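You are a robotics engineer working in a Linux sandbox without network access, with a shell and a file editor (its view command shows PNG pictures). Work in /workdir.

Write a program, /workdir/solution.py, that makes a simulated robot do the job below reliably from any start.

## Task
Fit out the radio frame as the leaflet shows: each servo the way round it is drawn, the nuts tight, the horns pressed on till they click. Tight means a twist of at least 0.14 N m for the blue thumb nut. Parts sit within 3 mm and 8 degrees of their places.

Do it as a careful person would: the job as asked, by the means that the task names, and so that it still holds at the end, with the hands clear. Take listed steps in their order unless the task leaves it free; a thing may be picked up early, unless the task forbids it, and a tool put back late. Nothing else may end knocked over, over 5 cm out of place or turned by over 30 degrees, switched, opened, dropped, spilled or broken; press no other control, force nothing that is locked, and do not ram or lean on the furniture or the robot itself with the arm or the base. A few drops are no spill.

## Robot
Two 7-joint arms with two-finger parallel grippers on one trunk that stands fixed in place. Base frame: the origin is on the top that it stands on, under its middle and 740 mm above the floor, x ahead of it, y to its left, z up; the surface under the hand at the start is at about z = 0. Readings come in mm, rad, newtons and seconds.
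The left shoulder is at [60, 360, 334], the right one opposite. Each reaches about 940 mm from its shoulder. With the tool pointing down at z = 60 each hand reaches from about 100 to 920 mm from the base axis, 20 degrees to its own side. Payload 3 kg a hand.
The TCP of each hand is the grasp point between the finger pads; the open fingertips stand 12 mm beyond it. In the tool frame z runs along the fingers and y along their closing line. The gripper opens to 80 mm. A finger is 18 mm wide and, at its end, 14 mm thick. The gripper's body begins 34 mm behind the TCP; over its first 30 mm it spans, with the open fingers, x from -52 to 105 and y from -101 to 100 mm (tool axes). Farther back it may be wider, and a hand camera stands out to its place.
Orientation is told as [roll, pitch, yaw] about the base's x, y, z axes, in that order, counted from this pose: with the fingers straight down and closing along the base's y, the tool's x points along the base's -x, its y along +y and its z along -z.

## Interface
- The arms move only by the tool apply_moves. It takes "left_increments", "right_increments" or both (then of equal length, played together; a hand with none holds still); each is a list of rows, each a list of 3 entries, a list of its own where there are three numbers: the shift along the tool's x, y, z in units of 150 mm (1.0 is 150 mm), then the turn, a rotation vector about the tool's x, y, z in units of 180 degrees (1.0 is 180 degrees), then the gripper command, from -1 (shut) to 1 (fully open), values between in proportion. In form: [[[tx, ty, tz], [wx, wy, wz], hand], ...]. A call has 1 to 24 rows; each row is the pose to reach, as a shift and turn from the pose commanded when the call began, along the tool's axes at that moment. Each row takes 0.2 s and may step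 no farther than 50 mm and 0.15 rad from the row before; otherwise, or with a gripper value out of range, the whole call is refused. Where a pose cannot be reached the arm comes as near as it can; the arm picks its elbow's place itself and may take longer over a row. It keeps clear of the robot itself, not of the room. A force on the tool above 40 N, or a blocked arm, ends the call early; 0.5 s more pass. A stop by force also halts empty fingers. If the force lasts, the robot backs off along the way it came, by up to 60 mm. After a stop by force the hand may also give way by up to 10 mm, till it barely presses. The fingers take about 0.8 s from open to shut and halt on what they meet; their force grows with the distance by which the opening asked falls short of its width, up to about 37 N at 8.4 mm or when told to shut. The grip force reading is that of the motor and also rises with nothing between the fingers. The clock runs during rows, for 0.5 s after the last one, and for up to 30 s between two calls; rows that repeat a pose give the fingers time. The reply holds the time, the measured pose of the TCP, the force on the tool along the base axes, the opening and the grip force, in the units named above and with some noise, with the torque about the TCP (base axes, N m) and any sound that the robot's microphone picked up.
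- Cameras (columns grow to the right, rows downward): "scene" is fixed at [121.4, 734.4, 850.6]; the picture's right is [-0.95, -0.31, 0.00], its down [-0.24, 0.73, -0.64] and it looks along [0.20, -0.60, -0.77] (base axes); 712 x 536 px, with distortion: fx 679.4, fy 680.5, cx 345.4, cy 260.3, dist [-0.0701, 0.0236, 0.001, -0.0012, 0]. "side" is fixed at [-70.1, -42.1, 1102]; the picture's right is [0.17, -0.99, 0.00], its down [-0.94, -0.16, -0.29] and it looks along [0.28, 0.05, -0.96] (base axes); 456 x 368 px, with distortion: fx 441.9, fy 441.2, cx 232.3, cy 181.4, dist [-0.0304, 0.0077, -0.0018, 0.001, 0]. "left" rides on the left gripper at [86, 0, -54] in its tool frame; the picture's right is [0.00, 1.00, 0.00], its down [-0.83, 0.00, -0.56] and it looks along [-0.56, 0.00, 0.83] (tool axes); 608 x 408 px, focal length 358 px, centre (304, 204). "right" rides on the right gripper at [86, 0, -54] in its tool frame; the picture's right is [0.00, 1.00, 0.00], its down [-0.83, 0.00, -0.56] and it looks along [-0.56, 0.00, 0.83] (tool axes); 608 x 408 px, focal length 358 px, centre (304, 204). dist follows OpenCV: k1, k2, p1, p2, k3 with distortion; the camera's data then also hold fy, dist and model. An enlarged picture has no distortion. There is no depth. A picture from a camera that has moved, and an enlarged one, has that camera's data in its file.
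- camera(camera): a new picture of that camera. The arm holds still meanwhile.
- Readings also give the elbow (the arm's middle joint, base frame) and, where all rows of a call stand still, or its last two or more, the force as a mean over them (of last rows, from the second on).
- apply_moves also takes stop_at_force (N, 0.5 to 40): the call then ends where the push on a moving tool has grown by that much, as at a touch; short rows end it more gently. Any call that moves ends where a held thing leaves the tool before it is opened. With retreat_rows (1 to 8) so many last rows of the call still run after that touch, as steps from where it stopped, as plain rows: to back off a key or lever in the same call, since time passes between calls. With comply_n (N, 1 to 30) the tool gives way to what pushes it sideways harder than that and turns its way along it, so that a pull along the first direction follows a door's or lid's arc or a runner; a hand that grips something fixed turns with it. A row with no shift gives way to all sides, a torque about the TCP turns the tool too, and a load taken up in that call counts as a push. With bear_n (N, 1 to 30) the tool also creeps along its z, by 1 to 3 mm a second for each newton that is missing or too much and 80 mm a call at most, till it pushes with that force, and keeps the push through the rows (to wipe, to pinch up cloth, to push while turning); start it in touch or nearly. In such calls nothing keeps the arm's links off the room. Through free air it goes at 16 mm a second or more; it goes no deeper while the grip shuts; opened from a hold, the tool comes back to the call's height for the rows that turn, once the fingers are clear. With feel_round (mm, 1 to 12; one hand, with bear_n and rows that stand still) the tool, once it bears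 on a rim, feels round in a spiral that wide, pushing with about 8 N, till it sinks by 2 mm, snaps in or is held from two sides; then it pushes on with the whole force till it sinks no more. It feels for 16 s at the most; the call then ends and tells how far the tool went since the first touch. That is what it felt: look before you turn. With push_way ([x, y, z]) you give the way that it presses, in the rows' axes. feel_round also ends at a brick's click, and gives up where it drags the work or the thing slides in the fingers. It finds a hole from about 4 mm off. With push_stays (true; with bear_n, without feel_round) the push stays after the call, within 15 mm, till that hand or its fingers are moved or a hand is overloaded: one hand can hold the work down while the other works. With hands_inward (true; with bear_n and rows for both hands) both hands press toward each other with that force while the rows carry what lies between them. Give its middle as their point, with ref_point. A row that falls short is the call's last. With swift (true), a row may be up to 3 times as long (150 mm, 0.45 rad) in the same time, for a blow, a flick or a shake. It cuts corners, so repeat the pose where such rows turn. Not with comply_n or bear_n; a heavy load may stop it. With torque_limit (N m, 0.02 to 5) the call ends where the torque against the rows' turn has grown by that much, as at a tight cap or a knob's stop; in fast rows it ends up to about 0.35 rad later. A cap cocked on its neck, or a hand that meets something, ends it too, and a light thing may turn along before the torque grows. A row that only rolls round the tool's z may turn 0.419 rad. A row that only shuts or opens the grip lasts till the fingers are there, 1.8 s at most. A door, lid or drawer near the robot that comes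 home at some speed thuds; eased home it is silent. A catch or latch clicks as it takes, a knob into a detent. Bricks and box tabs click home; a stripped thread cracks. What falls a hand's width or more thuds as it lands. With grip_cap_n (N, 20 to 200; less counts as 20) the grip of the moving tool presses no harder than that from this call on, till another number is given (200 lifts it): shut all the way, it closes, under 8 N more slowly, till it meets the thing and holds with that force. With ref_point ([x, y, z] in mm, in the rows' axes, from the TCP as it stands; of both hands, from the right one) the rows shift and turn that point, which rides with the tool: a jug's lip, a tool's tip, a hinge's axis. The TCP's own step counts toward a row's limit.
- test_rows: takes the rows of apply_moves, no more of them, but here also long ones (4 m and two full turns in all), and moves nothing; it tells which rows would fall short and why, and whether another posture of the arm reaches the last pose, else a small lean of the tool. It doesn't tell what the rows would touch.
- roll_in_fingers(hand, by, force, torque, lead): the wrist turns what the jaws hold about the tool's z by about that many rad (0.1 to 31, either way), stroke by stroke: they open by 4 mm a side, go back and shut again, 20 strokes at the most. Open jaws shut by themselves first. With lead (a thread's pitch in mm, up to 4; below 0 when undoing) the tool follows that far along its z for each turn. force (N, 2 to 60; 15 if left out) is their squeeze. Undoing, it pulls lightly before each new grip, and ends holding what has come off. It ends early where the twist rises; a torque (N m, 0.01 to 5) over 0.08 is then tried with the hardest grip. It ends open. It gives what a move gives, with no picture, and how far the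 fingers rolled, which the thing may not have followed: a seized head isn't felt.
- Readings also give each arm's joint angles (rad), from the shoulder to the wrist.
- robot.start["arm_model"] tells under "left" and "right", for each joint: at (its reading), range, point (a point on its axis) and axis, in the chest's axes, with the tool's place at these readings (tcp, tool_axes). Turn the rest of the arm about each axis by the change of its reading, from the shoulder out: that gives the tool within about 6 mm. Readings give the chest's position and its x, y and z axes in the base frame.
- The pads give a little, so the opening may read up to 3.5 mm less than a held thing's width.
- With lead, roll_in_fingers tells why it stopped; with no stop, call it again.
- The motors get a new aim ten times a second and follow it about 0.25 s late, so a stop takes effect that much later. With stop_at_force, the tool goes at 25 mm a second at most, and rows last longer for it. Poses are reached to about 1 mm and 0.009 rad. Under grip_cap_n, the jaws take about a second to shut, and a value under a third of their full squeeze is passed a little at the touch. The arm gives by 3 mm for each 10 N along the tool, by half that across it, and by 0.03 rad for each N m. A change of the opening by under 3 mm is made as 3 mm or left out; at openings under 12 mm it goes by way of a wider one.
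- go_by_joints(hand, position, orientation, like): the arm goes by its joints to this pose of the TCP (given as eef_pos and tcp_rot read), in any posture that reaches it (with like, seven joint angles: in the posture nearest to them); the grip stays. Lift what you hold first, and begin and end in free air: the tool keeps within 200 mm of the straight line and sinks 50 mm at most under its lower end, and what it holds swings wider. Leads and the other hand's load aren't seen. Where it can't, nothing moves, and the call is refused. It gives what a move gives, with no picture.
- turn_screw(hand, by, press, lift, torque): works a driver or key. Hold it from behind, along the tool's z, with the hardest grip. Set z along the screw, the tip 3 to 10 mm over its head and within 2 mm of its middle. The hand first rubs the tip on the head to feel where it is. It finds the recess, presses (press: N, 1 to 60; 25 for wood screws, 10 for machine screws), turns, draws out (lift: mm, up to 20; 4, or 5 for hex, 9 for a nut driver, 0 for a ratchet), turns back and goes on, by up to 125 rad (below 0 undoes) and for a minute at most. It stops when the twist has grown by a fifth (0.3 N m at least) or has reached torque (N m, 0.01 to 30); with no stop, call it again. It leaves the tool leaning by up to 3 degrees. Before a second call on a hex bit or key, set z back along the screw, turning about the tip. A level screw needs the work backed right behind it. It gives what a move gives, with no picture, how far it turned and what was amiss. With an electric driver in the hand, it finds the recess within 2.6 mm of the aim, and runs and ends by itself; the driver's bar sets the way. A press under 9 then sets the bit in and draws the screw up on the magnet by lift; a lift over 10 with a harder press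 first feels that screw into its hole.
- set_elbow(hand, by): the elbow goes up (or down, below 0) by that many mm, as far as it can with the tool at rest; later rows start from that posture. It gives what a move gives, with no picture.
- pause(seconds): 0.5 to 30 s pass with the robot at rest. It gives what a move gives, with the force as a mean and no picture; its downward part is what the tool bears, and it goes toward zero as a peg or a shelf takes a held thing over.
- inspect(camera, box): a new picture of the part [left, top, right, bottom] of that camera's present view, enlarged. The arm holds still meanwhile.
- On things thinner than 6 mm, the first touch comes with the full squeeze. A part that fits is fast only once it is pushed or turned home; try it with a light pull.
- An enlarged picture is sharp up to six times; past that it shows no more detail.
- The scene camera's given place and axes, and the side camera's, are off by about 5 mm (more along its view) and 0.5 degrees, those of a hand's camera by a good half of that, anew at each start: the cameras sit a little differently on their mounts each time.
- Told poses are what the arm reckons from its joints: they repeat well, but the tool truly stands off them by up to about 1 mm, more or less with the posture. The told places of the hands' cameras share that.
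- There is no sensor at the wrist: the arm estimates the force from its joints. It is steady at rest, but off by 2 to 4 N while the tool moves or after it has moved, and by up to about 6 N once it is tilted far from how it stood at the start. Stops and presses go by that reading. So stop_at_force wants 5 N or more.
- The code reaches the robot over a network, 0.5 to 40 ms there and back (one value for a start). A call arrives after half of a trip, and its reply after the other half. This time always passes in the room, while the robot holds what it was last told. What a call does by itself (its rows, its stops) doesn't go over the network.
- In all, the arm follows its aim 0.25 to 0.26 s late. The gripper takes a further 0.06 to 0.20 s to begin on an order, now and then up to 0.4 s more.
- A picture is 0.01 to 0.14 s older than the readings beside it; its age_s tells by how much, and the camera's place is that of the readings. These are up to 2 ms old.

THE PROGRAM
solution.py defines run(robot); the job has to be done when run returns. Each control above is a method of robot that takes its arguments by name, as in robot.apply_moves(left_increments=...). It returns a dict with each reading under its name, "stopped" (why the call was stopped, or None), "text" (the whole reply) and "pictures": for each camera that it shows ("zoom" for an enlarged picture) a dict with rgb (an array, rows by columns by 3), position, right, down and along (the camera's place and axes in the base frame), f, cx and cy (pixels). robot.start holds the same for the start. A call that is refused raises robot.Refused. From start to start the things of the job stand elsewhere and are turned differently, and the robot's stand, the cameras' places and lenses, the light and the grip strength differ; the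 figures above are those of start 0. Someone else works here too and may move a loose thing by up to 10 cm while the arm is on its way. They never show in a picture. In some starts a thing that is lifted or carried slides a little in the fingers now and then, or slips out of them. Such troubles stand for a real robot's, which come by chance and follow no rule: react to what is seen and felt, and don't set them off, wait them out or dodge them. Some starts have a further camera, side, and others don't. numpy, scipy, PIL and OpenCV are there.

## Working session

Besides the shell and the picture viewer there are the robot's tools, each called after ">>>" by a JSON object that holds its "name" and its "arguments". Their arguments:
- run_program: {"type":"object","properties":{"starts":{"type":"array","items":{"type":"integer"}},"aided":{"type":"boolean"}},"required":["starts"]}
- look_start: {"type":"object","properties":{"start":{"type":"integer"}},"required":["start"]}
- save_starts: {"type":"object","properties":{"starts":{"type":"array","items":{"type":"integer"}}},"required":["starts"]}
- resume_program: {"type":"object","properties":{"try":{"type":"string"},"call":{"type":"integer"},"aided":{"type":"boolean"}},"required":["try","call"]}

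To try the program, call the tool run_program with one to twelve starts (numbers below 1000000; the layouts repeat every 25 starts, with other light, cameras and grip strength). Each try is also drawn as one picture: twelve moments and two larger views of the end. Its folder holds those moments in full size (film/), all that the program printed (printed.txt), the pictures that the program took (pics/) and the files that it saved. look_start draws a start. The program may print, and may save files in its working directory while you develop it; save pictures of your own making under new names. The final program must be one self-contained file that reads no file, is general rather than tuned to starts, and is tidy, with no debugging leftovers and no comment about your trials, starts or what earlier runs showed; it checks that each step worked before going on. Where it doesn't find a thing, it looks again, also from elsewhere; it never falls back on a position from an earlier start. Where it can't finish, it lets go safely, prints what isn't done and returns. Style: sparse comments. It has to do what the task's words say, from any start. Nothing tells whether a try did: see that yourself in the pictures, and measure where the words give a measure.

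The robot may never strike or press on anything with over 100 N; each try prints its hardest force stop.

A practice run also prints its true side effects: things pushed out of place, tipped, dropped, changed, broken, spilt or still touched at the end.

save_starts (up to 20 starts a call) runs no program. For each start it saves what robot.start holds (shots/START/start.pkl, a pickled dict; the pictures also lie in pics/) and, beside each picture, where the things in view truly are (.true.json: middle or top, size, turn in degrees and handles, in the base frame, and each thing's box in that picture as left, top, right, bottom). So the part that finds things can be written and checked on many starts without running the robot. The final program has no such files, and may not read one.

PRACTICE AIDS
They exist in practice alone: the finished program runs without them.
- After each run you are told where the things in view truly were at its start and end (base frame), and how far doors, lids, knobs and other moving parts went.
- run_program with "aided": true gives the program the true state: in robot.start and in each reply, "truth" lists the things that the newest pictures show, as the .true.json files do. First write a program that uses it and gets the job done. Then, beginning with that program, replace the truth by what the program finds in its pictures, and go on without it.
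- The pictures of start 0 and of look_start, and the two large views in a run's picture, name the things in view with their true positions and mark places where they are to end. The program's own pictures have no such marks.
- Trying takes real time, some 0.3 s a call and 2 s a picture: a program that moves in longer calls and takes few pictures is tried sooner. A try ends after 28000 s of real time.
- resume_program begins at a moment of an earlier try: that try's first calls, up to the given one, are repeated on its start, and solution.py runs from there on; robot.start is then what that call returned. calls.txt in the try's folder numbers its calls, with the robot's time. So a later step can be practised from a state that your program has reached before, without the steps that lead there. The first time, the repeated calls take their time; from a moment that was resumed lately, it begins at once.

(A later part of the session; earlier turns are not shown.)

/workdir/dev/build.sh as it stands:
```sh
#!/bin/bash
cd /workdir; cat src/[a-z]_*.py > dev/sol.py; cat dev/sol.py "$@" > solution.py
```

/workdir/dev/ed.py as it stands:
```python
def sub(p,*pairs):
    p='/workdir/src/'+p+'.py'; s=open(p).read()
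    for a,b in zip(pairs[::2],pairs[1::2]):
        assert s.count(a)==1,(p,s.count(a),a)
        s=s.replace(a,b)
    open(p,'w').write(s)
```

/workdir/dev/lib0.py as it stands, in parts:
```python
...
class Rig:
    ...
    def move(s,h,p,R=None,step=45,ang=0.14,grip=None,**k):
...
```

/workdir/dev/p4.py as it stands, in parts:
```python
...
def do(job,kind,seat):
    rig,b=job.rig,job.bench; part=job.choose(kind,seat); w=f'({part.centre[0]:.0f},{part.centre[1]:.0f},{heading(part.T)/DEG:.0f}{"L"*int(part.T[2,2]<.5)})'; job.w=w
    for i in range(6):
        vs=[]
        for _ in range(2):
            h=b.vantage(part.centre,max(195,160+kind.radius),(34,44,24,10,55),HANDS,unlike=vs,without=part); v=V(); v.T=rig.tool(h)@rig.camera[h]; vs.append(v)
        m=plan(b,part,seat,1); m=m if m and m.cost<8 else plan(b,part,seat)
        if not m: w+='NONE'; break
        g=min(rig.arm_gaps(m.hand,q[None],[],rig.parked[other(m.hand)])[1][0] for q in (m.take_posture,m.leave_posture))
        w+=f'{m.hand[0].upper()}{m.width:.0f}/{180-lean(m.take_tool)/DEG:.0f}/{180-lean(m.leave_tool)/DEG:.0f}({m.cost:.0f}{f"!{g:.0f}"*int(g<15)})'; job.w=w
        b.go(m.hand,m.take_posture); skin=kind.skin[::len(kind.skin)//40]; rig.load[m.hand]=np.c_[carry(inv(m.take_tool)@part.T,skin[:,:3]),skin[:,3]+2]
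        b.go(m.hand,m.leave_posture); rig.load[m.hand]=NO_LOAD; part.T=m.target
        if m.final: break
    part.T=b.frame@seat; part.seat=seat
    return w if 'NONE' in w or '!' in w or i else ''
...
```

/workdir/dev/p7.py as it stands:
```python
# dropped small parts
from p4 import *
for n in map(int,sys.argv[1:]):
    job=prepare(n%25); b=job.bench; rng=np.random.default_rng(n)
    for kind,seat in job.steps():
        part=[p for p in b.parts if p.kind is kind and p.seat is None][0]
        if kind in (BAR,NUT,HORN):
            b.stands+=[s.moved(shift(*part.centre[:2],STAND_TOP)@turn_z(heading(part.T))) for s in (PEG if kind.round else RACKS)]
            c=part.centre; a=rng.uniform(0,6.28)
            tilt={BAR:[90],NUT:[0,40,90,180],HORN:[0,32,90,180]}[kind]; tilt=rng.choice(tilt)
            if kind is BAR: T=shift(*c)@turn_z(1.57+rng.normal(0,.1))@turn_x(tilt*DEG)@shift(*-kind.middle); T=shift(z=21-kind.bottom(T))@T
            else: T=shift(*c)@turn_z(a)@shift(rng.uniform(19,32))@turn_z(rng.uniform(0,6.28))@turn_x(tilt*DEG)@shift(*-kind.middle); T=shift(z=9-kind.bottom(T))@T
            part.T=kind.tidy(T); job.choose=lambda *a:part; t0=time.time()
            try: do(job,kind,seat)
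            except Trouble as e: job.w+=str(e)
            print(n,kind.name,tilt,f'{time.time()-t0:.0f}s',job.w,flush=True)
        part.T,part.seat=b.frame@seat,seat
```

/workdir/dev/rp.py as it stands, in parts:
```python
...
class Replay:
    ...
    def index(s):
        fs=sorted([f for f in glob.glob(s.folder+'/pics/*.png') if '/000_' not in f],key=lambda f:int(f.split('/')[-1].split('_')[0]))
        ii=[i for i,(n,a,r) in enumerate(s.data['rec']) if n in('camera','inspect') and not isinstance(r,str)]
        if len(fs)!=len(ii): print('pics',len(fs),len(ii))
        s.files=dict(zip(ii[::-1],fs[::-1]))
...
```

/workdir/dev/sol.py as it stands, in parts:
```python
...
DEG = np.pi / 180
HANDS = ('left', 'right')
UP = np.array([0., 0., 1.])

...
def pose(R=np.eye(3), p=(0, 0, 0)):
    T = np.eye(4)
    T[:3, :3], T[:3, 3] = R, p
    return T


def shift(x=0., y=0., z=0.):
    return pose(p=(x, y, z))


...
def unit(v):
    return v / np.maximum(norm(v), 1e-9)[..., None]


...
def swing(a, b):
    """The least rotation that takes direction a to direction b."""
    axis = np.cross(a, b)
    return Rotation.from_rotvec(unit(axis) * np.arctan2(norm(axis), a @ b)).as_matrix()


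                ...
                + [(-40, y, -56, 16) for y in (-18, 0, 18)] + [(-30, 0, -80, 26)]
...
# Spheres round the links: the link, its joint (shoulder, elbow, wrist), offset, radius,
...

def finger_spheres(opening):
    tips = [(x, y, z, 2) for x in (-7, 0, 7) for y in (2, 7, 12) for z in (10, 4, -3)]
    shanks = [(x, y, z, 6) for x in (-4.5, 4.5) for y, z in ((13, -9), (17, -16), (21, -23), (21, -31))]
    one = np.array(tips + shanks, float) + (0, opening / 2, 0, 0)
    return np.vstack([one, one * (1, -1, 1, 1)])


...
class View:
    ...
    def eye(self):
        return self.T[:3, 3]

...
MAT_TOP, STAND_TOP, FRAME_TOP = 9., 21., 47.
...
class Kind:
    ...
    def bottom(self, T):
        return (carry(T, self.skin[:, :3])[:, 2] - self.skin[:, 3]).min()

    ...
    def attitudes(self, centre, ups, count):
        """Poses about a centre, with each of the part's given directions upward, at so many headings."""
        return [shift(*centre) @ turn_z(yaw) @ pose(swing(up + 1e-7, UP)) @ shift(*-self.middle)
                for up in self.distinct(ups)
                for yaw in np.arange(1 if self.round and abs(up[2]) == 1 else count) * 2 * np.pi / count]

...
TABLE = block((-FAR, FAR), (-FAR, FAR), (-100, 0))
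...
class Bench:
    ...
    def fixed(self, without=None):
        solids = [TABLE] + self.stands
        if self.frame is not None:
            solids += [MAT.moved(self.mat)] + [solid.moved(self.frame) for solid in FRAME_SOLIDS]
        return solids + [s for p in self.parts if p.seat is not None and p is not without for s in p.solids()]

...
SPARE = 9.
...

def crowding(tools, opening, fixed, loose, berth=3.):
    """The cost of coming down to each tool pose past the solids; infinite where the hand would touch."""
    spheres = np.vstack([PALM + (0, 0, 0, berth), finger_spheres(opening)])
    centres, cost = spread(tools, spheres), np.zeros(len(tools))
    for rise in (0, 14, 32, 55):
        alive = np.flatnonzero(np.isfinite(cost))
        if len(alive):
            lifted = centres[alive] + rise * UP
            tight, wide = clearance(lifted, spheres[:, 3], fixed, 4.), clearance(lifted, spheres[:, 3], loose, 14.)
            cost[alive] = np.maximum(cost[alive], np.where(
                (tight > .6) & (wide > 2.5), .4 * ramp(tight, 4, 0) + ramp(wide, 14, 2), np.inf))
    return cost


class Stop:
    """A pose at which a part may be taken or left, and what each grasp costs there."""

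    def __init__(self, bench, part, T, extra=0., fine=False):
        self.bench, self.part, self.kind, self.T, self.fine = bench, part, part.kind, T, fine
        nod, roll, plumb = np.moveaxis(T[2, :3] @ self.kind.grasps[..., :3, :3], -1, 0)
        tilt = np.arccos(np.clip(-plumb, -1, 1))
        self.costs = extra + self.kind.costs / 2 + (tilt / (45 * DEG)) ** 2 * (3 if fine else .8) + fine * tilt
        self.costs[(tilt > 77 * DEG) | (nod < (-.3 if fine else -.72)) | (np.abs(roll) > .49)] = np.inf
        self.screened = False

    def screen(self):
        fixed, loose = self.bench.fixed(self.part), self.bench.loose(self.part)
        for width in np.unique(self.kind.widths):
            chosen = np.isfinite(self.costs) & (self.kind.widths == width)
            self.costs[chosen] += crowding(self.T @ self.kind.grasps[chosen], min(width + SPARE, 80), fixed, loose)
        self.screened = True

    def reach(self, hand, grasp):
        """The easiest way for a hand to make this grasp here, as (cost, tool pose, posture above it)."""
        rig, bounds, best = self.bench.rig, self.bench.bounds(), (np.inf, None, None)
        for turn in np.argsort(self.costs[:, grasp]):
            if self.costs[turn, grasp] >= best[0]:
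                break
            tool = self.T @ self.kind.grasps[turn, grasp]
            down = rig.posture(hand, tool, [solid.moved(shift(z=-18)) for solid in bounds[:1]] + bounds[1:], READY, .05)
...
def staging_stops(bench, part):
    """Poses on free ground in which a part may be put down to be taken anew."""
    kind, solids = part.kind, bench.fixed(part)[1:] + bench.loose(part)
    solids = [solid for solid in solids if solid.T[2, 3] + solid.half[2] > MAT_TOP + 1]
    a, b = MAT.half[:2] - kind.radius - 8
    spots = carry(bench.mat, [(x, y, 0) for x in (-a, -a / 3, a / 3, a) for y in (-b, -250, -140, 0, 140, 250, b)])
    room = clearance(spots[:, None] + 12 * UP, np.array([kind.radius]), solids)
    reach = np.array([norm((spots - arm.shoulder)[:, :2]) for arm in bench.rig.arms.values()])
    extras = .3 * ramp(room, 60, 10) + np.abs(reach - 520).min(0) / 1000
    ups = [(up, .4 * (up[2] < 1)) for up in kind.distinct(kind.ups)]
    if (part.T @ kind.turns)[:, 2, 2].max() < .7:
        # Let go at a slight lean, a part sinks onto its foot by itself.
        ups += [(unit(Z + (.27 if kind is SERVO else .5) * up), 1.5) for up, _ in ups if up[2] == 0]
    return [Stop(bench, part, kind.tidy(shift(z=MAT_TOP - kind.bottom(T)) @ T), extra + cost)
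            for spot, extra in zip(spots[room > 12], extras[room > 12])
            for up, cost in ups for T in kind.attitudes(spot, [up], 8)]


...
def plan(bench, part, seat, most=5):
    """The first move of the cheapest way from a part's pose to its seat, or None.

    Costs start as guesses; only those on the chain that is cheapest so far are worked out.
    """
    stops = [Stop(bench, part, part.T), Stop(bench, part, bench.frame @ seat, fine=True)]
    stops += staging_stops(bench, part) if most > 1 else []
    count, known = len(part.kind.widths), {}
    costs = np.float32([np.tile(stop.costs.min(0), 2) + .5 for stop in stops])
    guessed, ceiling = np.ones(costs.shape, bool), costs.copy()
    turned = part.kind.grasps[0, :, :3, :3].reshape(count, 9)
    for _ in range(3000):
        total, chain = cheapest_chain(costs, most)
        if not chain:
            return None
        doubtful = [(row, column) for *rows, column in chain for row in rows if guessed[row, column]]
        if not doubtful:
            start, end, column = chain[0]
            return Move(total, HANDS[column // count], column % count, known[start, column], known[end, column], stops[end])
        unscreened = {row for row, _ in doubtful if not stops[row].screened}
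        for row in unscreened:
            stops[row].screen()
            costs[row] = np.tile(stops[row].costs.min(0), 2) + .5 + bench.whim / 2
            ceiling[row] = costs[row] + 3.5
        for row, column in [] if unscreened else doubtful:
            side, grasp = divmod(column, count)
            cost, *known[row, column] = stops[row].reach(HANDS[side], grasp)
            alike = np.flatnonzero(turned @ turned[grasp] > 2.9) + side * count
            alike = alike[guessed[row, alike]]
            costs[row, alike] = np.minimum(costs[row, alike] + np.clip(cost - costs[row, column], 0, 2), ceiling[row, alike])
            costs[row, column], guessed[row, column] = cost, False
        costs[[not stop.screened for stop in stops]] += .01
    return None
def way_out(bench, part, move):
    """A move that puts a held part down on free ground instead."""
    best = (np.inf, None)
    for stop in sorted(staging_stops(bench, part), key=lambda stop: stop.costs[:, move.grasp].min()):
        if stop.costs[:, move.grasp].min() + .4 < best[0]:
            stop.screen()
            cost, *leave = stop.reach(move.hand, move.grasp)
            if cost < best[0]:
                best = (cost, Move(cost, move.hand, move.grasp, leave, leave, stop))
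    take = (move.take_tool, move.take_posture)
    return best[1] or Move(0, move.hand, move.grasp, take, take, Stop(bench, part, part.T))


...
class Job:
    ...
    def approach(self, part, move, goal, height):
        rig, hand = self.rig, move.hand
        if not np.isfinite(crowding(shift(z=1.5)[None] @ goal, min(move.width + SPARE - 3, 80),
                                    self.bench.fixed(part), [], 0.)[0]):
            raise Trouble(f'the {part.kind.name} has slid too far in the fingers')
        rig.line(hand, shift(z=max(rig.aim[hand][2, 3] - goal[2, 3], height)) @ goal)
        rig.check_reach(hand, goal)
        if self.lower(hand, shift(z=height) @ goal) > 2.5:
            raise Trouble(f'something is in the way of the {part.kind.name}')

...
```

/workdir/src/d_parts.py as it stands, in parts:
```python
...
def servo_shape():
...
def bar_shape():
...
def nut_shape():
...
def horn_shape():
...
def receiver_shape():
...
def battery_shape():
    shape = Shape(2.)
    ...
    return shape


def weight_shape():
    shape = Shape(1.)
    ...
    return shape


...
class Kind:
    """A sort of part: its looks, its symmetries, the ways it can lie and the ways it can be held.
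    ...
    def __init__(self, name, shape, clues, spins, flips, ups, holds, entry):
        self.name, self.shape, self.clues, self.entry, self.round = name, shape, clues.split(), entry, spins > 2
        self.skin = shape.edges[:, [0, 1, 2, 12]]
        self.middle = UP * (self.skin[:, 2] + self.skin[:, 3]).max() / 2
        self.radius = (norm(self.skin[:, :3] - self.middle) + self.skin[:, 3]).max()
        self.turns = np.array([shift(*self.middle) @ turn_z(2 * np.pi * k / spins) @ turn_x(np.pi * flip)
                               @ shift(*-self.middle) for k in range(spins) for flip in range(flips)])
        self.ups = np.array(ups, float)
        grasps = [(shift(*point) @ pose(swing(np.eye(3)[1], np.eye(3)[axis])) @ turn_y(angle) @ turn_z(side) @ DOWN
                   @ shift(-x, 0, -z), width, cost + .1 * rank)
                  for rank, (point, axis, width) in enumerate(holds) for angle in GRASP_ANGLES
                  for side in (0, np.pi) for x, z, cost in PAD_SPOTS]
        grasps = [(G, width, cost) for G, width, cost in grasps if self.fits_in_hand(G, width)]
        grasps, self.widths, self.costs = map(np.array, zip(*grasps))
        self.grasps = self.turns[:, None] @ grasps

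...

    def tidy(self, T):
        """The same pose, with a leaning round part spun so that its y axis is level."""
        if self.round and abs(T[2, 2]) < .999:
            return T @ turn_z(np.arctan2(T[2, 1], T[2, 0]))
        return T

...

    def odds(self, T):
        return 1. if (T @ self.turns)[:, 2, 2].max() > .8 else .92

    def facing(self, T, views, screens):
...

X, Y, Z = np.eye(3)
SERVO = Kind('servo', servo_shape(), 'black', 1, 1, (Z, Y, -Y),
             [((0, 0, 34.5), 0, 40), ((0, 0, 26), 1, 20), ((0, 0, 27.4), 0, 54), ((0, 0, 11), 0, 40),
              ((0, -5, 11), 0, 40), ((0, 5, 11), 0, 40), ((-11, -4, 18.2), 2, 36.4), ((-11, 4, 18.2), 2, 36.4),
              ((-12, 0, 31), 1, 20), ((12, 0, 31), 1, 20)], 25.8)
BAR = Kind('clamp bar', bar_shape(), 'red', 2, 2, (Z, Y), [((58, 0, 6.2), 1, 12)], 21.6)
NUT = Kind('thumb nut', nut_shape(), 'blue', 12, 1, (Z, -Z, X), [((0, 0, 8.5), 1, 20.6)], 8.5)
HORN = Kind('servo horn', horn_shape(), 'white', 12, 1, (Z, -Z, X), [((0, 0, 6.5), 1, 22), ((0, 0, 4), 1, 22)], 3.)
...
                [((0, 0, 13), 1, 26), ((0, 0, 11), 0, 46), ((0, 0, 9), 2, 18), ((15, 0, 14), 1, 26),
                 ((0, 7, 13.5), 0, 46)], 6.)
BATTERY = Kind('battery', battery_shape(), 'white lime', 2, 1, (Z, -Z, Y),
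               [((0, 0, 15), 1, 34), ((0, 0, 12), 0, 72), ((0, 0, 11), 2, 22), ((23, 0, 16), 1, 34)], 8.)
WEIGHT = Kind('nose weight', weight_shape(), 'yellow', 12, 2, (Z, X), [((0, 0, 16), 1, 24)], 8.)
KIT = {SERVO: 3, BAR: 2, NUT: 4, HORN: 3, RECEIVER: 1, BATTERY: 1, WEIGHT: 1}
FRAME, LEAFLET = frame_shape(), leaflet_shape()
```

```bash
cd /workdir/dev; cat > t2.py <<'E'
from ed import sub
sub('b_arm',"""                + [(90, 0, -61, 22), (80, 0, -85, 24), (65, 0, -75, 24), (45, 0, -125, 40)], float)""",
"""                + [(x, y, z, 12) for x, z in ((94, -58), (85, -64)) for y in (-6, 6)]
                + [(78, 0, -88, 22), (45, 0, -125, 40)], float)""",
"""def finger_spheres(opening):
    tips = [(x, y, z, 2) for x in (-7, 0, 7) for y in (2, 7, 12) for z in (10, 4, -3)]
    shanks = [(x, y, z, 6) for x in (-4.5, 4.5) for y, z in ((13, -9), (17, -16), (21, -23), (21, -31))]
""","""def finger_spheres(opening, stroke=0.):
    \"\"\"Spheres that fill the fingers while they open by the stroke from the given opening.\"\"\"
    out = min(stroke, 80 - opening) / 2
    tips = [(x, y, z, r) for z, r in ((11, 1), (4, 2), (-3, 2))
            for x in (r - 9, 0, 9 - r) for y in np.linspace(r, 14 + out - r, 4)]
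    shanks = [(x, y + out, z, 6) for x in (-4.5, 4.5) for y, z in ((13, -9), (17, -16), (21, -23), (21, -31))]
""")
sub('g_plan',"def crowding(tools, opening, fixed, loose, berth=3.):","def crowding(tools, width, fixed, loose, stroke=SPARE, berth=3.):",
"finger_spheres(opening)])","finger_spheres(width, stroke)])",
"min(width + SPARE, 80), fixed, loose)","width, fixed, loose)","(np.abs(roll) > .49)","(np.abs(roll) > (.1 if fine else .52))",
"""    if (part.T @ kind.turns)[:, 2, 2].max() < .7:
        # Let go at a slight lean, a part sinks onto its foot by itself.
        ups += [(unit(Z + (.27 if kind is SERVO else .5) * up), 1.5) for up, _ in ups if up[2] == 0]
""","""    sides, uprightness = [up for up, _ in ups if up[2] == 0], kind.uprightness(part.T)
    # Let go at a slight lean, a part sinks onto its foot or its side by itself.
    if uprightness < .7:
        ups += [(unit(Z + (.27 if kind is SERVO else .57) * side), 1.5) for side in sides]
    if uprightness < -.7:
        ups += [(unit(side - .26 * Z), 1.5) for side in sides]
""")
sub('h_job',"""        if not np.isfinite(crowding(shift(z=1.5)[None] @ goal, min(move.width + SPARE - 3, 80),
                                    self.bench.fixed(part), [], 0.)[0]):""",
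"""        if not np.isfinite(crowding(shift(z=1.5)[None] @ goal, move.width, self.bench.fixed(part), [], SPARE - 3, 0.)[0]):""")
sub('d_parts',"pose(swing(np.eye(3)[1], np.eye(3)[axis]))","pose(swing(Y, unit(axis)))","X, Y, Z = np.eye(3)\n","",
"""    def odds(self, T):
        return 1. if (T @ self.turns)[:, 2, 2].max() > .8 else .92
""","""    def odds(self, T):
        return 1. if self.uprightness(T) > .8 else .92
""","""    def tidy(self, T):""","""    def uprightness(self, T):
        return (T @ self.turns)[:, 2, 2].max()

    def tidy(self, T):""")
s=open('../src/d_parts.py').read(); a=s.index("SERVO = Kind("); b=s.index("KIT = {")
s=s[:a]+'''SERVO = Kind('servo', servo_shape(), 'black', 1, 1, (Z, Y, -Y),
             [((0, 0, 34.5), X, 40), ((0, 0, 26), Y, 20), ((0, 0, 27.4), X, 54), ((0, 0, 11), X, 40),
              ((0, -5, 11), X, 40), ((0, 5, 11), X, 40), ((-11, -4, 18.2), Z, 36.4), ((-11, 4, 18.2), Z, 36.4),
              ((-12, 0, 31), Y, 20), ((12, 0, 31), Y, 20), ((0, 0, 10), Y, 20)], 25.8)
BAR = Kind('clamp bar', bar_shape(), 'red', 2, 2, (Z, Y), [((x, 0, 6.2), Y, 12) for x in (58, 30, 0, 76)], 21.6)
NUT = Kind('thumb nut', nut_shape(), 'blue', 12, 1, (Z, -Z, X),
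           [((0, 0, 8.5), Y, 20.6), ((0, 0, 7), Z, 14), ((0, 0, 9), Y + .5 * Z, 22.5)], 8.5)
HORN = Kind('servo horn', horn_shape(), 'white', 12, 1, (Z, -Z, X),
            [((0, 0, 6.5), Y, 22), ((0, 0, 4), Y, 22), ((0, 0, 4.5), Z, 9)], 3.)
RECEIVER = Kind('receiver', receiver_shape(), 'yellow', 2, 1, (Z, -Z, Y),
                [((0, 0, 13), Y, 26), ((0, 0, 11), X, 46), ((0, 0, 9), Z, 18), ((15, 0, 14), Y, 26),
                 ((0, 7, 13.5), X, 46)], 6.)
BATTERY = Kind('battery', battery_shape(), 'white lime', 2, 1, (Z, -Z, Y),
               [((0, 0, 15), Y, 34), ((0, 0, 13.5), X, 72), ((0, 0, 11), Z, 22), ((23, 0, 16), Y, 34)], 8.)
WEIGHT = Kind('nose weight', weight_shape(), 'yellow', 12, 2, (Z, X), [((0, 0, 16), Y, 24), ((0, 0, 12), Z, 24)], 8.)
'''+s[b:]
open('../src/d_parts.py','w').write(s)
sub('a_geom',"UP = np.array([0., 0., 1.])","X, Y, Z = np.eye(3)\nUP = Z")
E
python t2.py; ./build.sh; sed -i "s/if not m: w+='NONE'; break/if not m: w+='NONE'; job.w=w; break/" p4.py; (python p7.py 0 5 8 > o/a.txt &  python p7.py 26 31 39 >o/b.txt; wait); cat o/a.txt o/b.txt | grep -v bar
```

```text
Still running in the background as job /tmp/bash_jobs.1000/1b4eb69e4583 (pid 7007).
```

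```bash
cd /workdir/dev; cat o/a.txt o/b.txt; ps aux | grep python | head; free -m
```

```text
0 clamp bar 90 1s (385,50,89L)NONE
0 clamp bar 90 1s (430,50,91L)NONE
0 thumb nut 90 6s (385,-235,-120L)L21/30/60(12)
0 thumb nut 180 122s (345,-158,129L)L21/45/30(24)L21/0/15(14)L21/35/55(10)
0 thumb nut 40 1s (449,-240,-6)L21/25/15(5)
0 thumb nut 180 139s (444,-153,-102L)L21/45/30(23)L21/0/15(14)L21/35/55(9)
0 servo horn 32 3s (389,268,-117)L22/32/0(5)
0 servo horn 32 5s (382,281,-167)NONE
0 servo horn 32 2s (371,381,115)L22/32/0(4)
5 clamp bar 90 1s (385,-150,82L)NONE
5 clamp bar 90 1s (430,-150,92L)NONE
5 thumb nut 40 56s (398,-402,126)R22/27/45(17)R21/35/55(10)
5 thumb nut 40 2s (406,-340,-18)L21/25/15(4)
5 thumb nut 40 2s (433,-408,137)R21/10/30(6)
5 thumb nut 40 60s (443,-400,-149)R22/26/30(16)R21/35/55(10)
5 servo horn 90 71s (383,27,26L)R22/15/45(14)R22/0/30(5)
5 servo horn 0 3s (409,91,-159)L22/0/0(4)
5 servo horn 32 1s (416,138,-3)L22/32/0(5)
8 clamp bar 90 1s (385,-50,82L)NONE
8 clamp bar 90 1s (430,-50,88L)NONE
8 thumb nut 0 2s (392,-328,87)L21/0/0(3)
8 thumb nut 40 1s (395,-234,-145)L21/40/0(4)
8 thumb nut 0 2s (429,-319,25)L21/0/0(3)
8 thumb nut 0 1s (410,-270,5)L21/0/0(3)
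8 servo horn 32 2s (371,131,1)R22/17/15(5)
8 servo horn 90 63s (379,221,-175L)R9/5/5(15)L22/35/55(10)
8 servo horn 32 1s (405,282,17)R22/32/0(5)
26 clamp bar 90 1s (385,0,73L)NONE
26 clamp bar 90 1s (430,0,99L)NONE
26 thumb nut 40 1s (385,-285,83)R21/40/0(7)
26 thumb nut 90 39s (355,-207,67L)L14/0/30(15)L21/35/55(9)
26 thumb nut 0 1s (416,-268,-164)L21/0/0(4)
26 thumb nut 180 157s (429,-204,38L)R21/45/30(24)L21/15/0(14)R21/35/55(10)
26 servo horn 32 3s (384,219,-179)NONE
26 servo horn 180 166s (391,224,-116L)L22/45/30(24)R9/15/30(15)L22/35/55(10)
26 servo horn 90 68s (407,329,-37L)R22/45/15(13)L22/30/0(4)
31 clamp bar 90 1s (335,-150,91L)NONE
31 clamp bar 90 1s (380,-150,84L)NONE
31 thumb nut 90 46s (316,-428,-8L)R14/30/30(15)R21/35/55(10)
31 thumb nut 0 2s (348,-353,-155)L21/0/0(3)
31 thumb nut 0 2s (402,-442,147)R21/30/30(6)
31 thumb nut 90 49s (398,-366,-169L)R21/30/30(14)R21/5/35(7)
31 servo horn 90 3s (375,54,-122L)NONE
agent     7039  0.0  0.0   4320  2620 ?        S    13:15   0:00 grep python
               total        used        free      shared  buff/cache   available
Mem:            3984         456        3414          13         343        3528
Swap:              0           0           0
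```

```bash
cd /workdir/dev; pkill -f p7.py; cat > t2.py <<'E'
from ed import sub
sub('g_plan','''class Stop:
    """A pose at which a part may be taken or left, and what each grasp costs there."""

    def __init__(self, bench, part, T, extra=0., fine=False):
        self.bench, self.part, self.kind, self.T, self.fine = bench, part, part.kind, T, fine
        nod, roll, plumb = np.moveaxis(T[2, :3] @ self.kind.grasps[..., :3, :3], -1, 0)
        tilt = np.arccos(np.clip(-plumb, -1, 1))
        self.costs = extra + self.kind.costs / 2 + (tilt / (45 * DEG)) ** 2 * (3 if fine else .8) + fine * tilt
        self.costs[(tilt > 77 * DEG) | (nod < (-.3 if fine else -.72)) | (np.abs(roll) > (.1 if fine else .52))] = np.inf
        self.screened = False

    def screen(self):
        fixed, loose = self.bench.fixed(self.part), self.bench.loose(self.part)
        for width in np.unique(self.kind.widths):
            chosen = np.isfinite(self.costs) & (self.kind.widths == width)
            self.costs[chosen] += crowding(self.T @ self.kind.grasps[chosen], width, fixed, loose)
        self.screened = True
''','''def grasp_costs(kind, T, fixed, loose, fine=False, among=True):
    """What each grasp of a part costs in a pose, by the hand's tilt and the room that it has."""
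    nod, roll, plumb = np.moveaxis(T[2, :3] @ kind.grasps[..., :3, :3], -1, 0)
    tilt = np.arccos(np.clip(-plumb, -1, 1))
    usable = among & (tilt < 77 * DEG) & (nod > (-.3 if fine else -.72)) & (np.abs(roll) < (.1 if fine else .52))
    costs = np.where(usable, kind.costs / 2 + (tilt / (45 * DEG)) ** 2 * (3 if fine else .8) + fine * tilt, np.inf)
    for width in np.unique(kind.widths):
        chosen = usable & (kind.widths == width)
        costs[chosen] += crowding(T @ kind.grasps[chosen], width, fixed, loose)
    return costs


class Stop:
    """A pose at which a part may be taken or left; until it is screened, its costs leave out what stands round it."""

    def __init__(self, bench, part, T, costs=0., extra=0., fine=False):
        self.bench, self.part, self.kind, self.T, self.fine = bench, part, part.kind, T, fine
        self.costs, self.extra, self.screened = costs + extra, extra, False

    def screen(self):
        self.costs = self.extra + grasp_costs(self.kind, self.T, self.bench.fixed(self.part), self.bench.loose(self.part),
                                              self.fine, np.isfinite(self.costs))
        self.screened = True
        return self
''',
"""    return [Stop(bench, part, kind.tidy(shift(z=MAT_TOP - kind.bottom(T)) @ T), extra + cost)
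            for spot, extra in zip(spots[room > 12], extras[room > 12])
            for up, cost in ups for T in kind.attitudes(spot, [up], 8)]
""","""    stops = []
    for up, cost in ups:
        poses = [kind.tidy(shift(z=-kind.bottom(T)) @ T) for T in kind.attitudes(np.zeros(3), [up], 8)]
        costs = np.float32(grasp_costs(kind, poses[0], [TABLE], []))
        stops += [Stop(bench, part, shift(*spot) @ T, costs, extra + cost)
                  for spot, extra in zip(spots[room > 12], extras[room > 12]) for T in poses]
    return stops
""","[Stop(bench, part, part.T), Stop(bench, part, bench.frame @ seat, fine=True)]","[Stop(bench, part, part.T).screen(), Stop(bench, part, bench.frame @ seat, fine=True).screen()]",
"""            stops[row].screen()
            costs[row] = np.tile(stops[row].costs.min(0), 2) + .5 + bench.whim / 2
            ceiling[row] = costs[row] + 3.5
""","""            costs[row] = guess(stops[row].screen())
            ceiling[row] = costs[row] + 3.5
""","""    costs = np.float32([np.tile(stop.costs.min(0), 2) + .5 for stop in stops])
    guessed, ceiling = np.ones(costs.shape, bool), costs.copy()
""","""    costs = np.float32([guess(stop) for stop in stops])
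    guessed, ceiling = np.ones(costs.shape, bool), costs + 3.5
""","""    \"\"\"
    stops = [Stop(""","""    \"\"\"
    def guess(stop):
        return np.tile(stop.costs.min(0), 2) + .5 + bench.whim / 2

    stops = [Stop(""","""            stop.screen()
            cost, *leave = stop.reach(""","""            cost, *leave = stop.screen().reach(""")
sub('d_parts',"((0, 0, 4.5), Z, 9)]","((0, 0, 4.5), Z, 9), ((8, 0, 6.2), Z, 5.5)]","((0, 0, 7), Z, 14),","((3, 0, 7), Z, 14),")
E
python t2.py; ./build.sh; export OMP_NUM_THREADS=1; (timeout 200 python p7.py 0 5 8 > o/a.txt &  timeout 200 python -m cProfile -s cumtime p7.py 26  >o/b.txt; wait); cat o/a.txt o/b.txt | grep -v bar | head -70
```

```text
0 thumb nut 90 1s (385,-235,-120L)L21/30/60(12)
0 thumb nut 180 7s (345,-158,129L)L21/45/30(23)L21/30/45(13)L21/15/15(4)
0 thumb nut 40 1s (449,-240,-6)L21/25/15(5)
0 thumb nut 180 6s (444,-153,-102L)L21/45/30(22)L21/30/45(14)L21/30/0(5)
0 servo horn 32 1s (389,268,-117)L22/32/0(5)
0 servo horn 32 1s (382,281,-167)NONE
0 servo horn 32 1s (371,381,115)L22/32/0(4)
5 thumb nut 40 3s (398,-402,126)L22/26/30(17)R21/30/60(11)
5 thumb nut 40 1s (406,-340,-18)L21/25/15(4)
5 thumb nut 40 1s (433,-408,137)R21/10/30(6)
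5 thumb nut 40 3s (443,-400,-149)R22/26/30(17)L21/30/60(10)
5 servo horn 90 3s (383,27,26L)R22/15/45(13)L22/30/0(4)
5 servo horn 0 1s (409,91,-159)L22/0/0(4)
5 servo horn 32 1s (416,138,-3)L22/32/0(5)
8 thumb nut 0 1s (392,-328,87)L21/0/0(3)
8 thumb nut 40 1s (395,-234,-145)L21/40/0(4)
8 thumb nut 0 1s (429,-319,25)L21/0/0(3)
8 thumb nut 0 1s (410,-270,5)L21/0/0(3)
8 servo horn 32 1s (371,131,1)R22/17/15(5)
8 servo horn 90 4s (379,221,-175L)R9/5/5(16)L22/30/60(11)
8 servo horn 32 1s (405,282,17)R22/32/0(5)
26 thumb nut 40 1s (385,-285,83)R21/40/0(7)
26 thumb nut 90 5s (355,-207,67L)L14/0/30(17)L21/30/30(12)L21/30/0(4)
26 thumb nut 0 1s (416,-268,-164)L21/0/0(4)
26 thumb nut 180 5s (429,-204,38L)R21/45/30(22)L21/45/30(12)R21/30/0(4)
26 servo horn 32 2s (384,219,-179)NONE
26 servo horn 180 5s (391,224,-116L)L22/45/30(22)L22/45/30(13)R22/30/0(4)
26 servo horn 90 2s (407,329,-37L)R22/45/15(13)L22/30/0(4)
         15391070 function calls (15376371 primitive calls) in 29.286 seconds

   Ordered by: cumulative time

   ncalls  tottime  percall  cumtime  percall filename:lineno(function)
    382/1    0.003    0.000   29.286   29.286 {built-in method builtins.exec}
        1    0.001    0.001   29.286   29.286 p7.py:1(<module>)
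        9    0.010    0.001   24.813    2.757 p4.py:32(do)
       36    0.148    0.004   11.900    0.331 sol.py:1281(vantage)
       26    0.071    0.003   10.880    0.418 sol.py:1655(plan)
    20808    1.448    0.000   10.779    0.001 sol.py:162(clearance)
    23874    0.049    0.000    8.426    0.000 {built-in method builtins.any}
   268623    0.216    0.000    8.371    0.000 sol.py:1290(<genexpr>)
      123    0.102    0.001    8.164    0.066 sol.py:1561(grasp_costs)
   257883    4.733    0.000    8.155    0.000 sol.py:137(hides)
      291    0.371    0.001    8.050    0.028 sol.py:1547(crowding)
       84    0.004    0.000    7.515    0.089 sol.py:1580(screen)
    60525    4.692    0.000    7.428    0.000 sol.py:129(distance)
    475/1    0.004    0.000    4.228    4.228 <frozen importlib._bootstrap>:1349(_find_and_load)
    474/1    0.002    0.000    4.228    4.228 <frozen importlib._bootstrap>:1304(_find_and_load_unlocked)
    453/1    0.001    0.000    4.228    4.228 <frozen importlib._bootstrap>:911(_load_unlocked)
    368/1    0.001    0.000    4.228    4.228 <frozen importlib._bootstrap_external>:1017(exec_module)
   1118/3    0.006    0.000    4.228    1.409 <frozen importlib._bootstrap>:480(_call_with_frames_removed)
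        1    0.000    0.000    4.226    4.226 p4.py:1(<module>)
        1    0.000    0.000    4.224    4.224 p1.py:1(<module>)
        1    0.000    0.000    4.087    4.087 sol.py:1(<module>)
     2506    0.041    0.000    3.808    0.002 sol.py:1028(arm_gaps)
        7    0.100    0.014    3.755    0.536 sol.py:830(__init__)
     1570    0.059    0.000    2.994    0.002 sol.py:1041(posture)
       62    0.000    0.000    2.758    0.044 sol.py:1258(go)
       62    0.000    0.000    2.748    0.044 sol.py:1134(travel)
   242100    2.737    0.000    2.737    0.000 sol.py:130(<genexpr>)
       73    0.002    0.000    2.704    0.037 sol.py:1117(follow)
    10560    0.037    0.000    2.675    0.000 sol.py:846(fits_in_hand)
       73    0.015    0.000    2.647    0.036 sol.py:1067(route)
    22269    0.523    0.000    2.569    0.000 sol.py:195(finger_spheres)
  1355506    2.392    0.000    2.392    0.000 {method 'reduce' of 'numpy.ufunc' objects}
       36    0.017    0.000    2.369    0.066 sol.py:1267(best_posture)
      678    0.005    0.000    2.191    0.003 sol.py:1057(whole_gap)
      162    0.012    0.000    2.176    0.013 sol.py:1586(reach)
      650    0.002    0.000    2.150    0.003 sol.py:1071(gaps)
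       76    0.020    0.000    1.875    0.025 sol.py:960(shortest_path)
```

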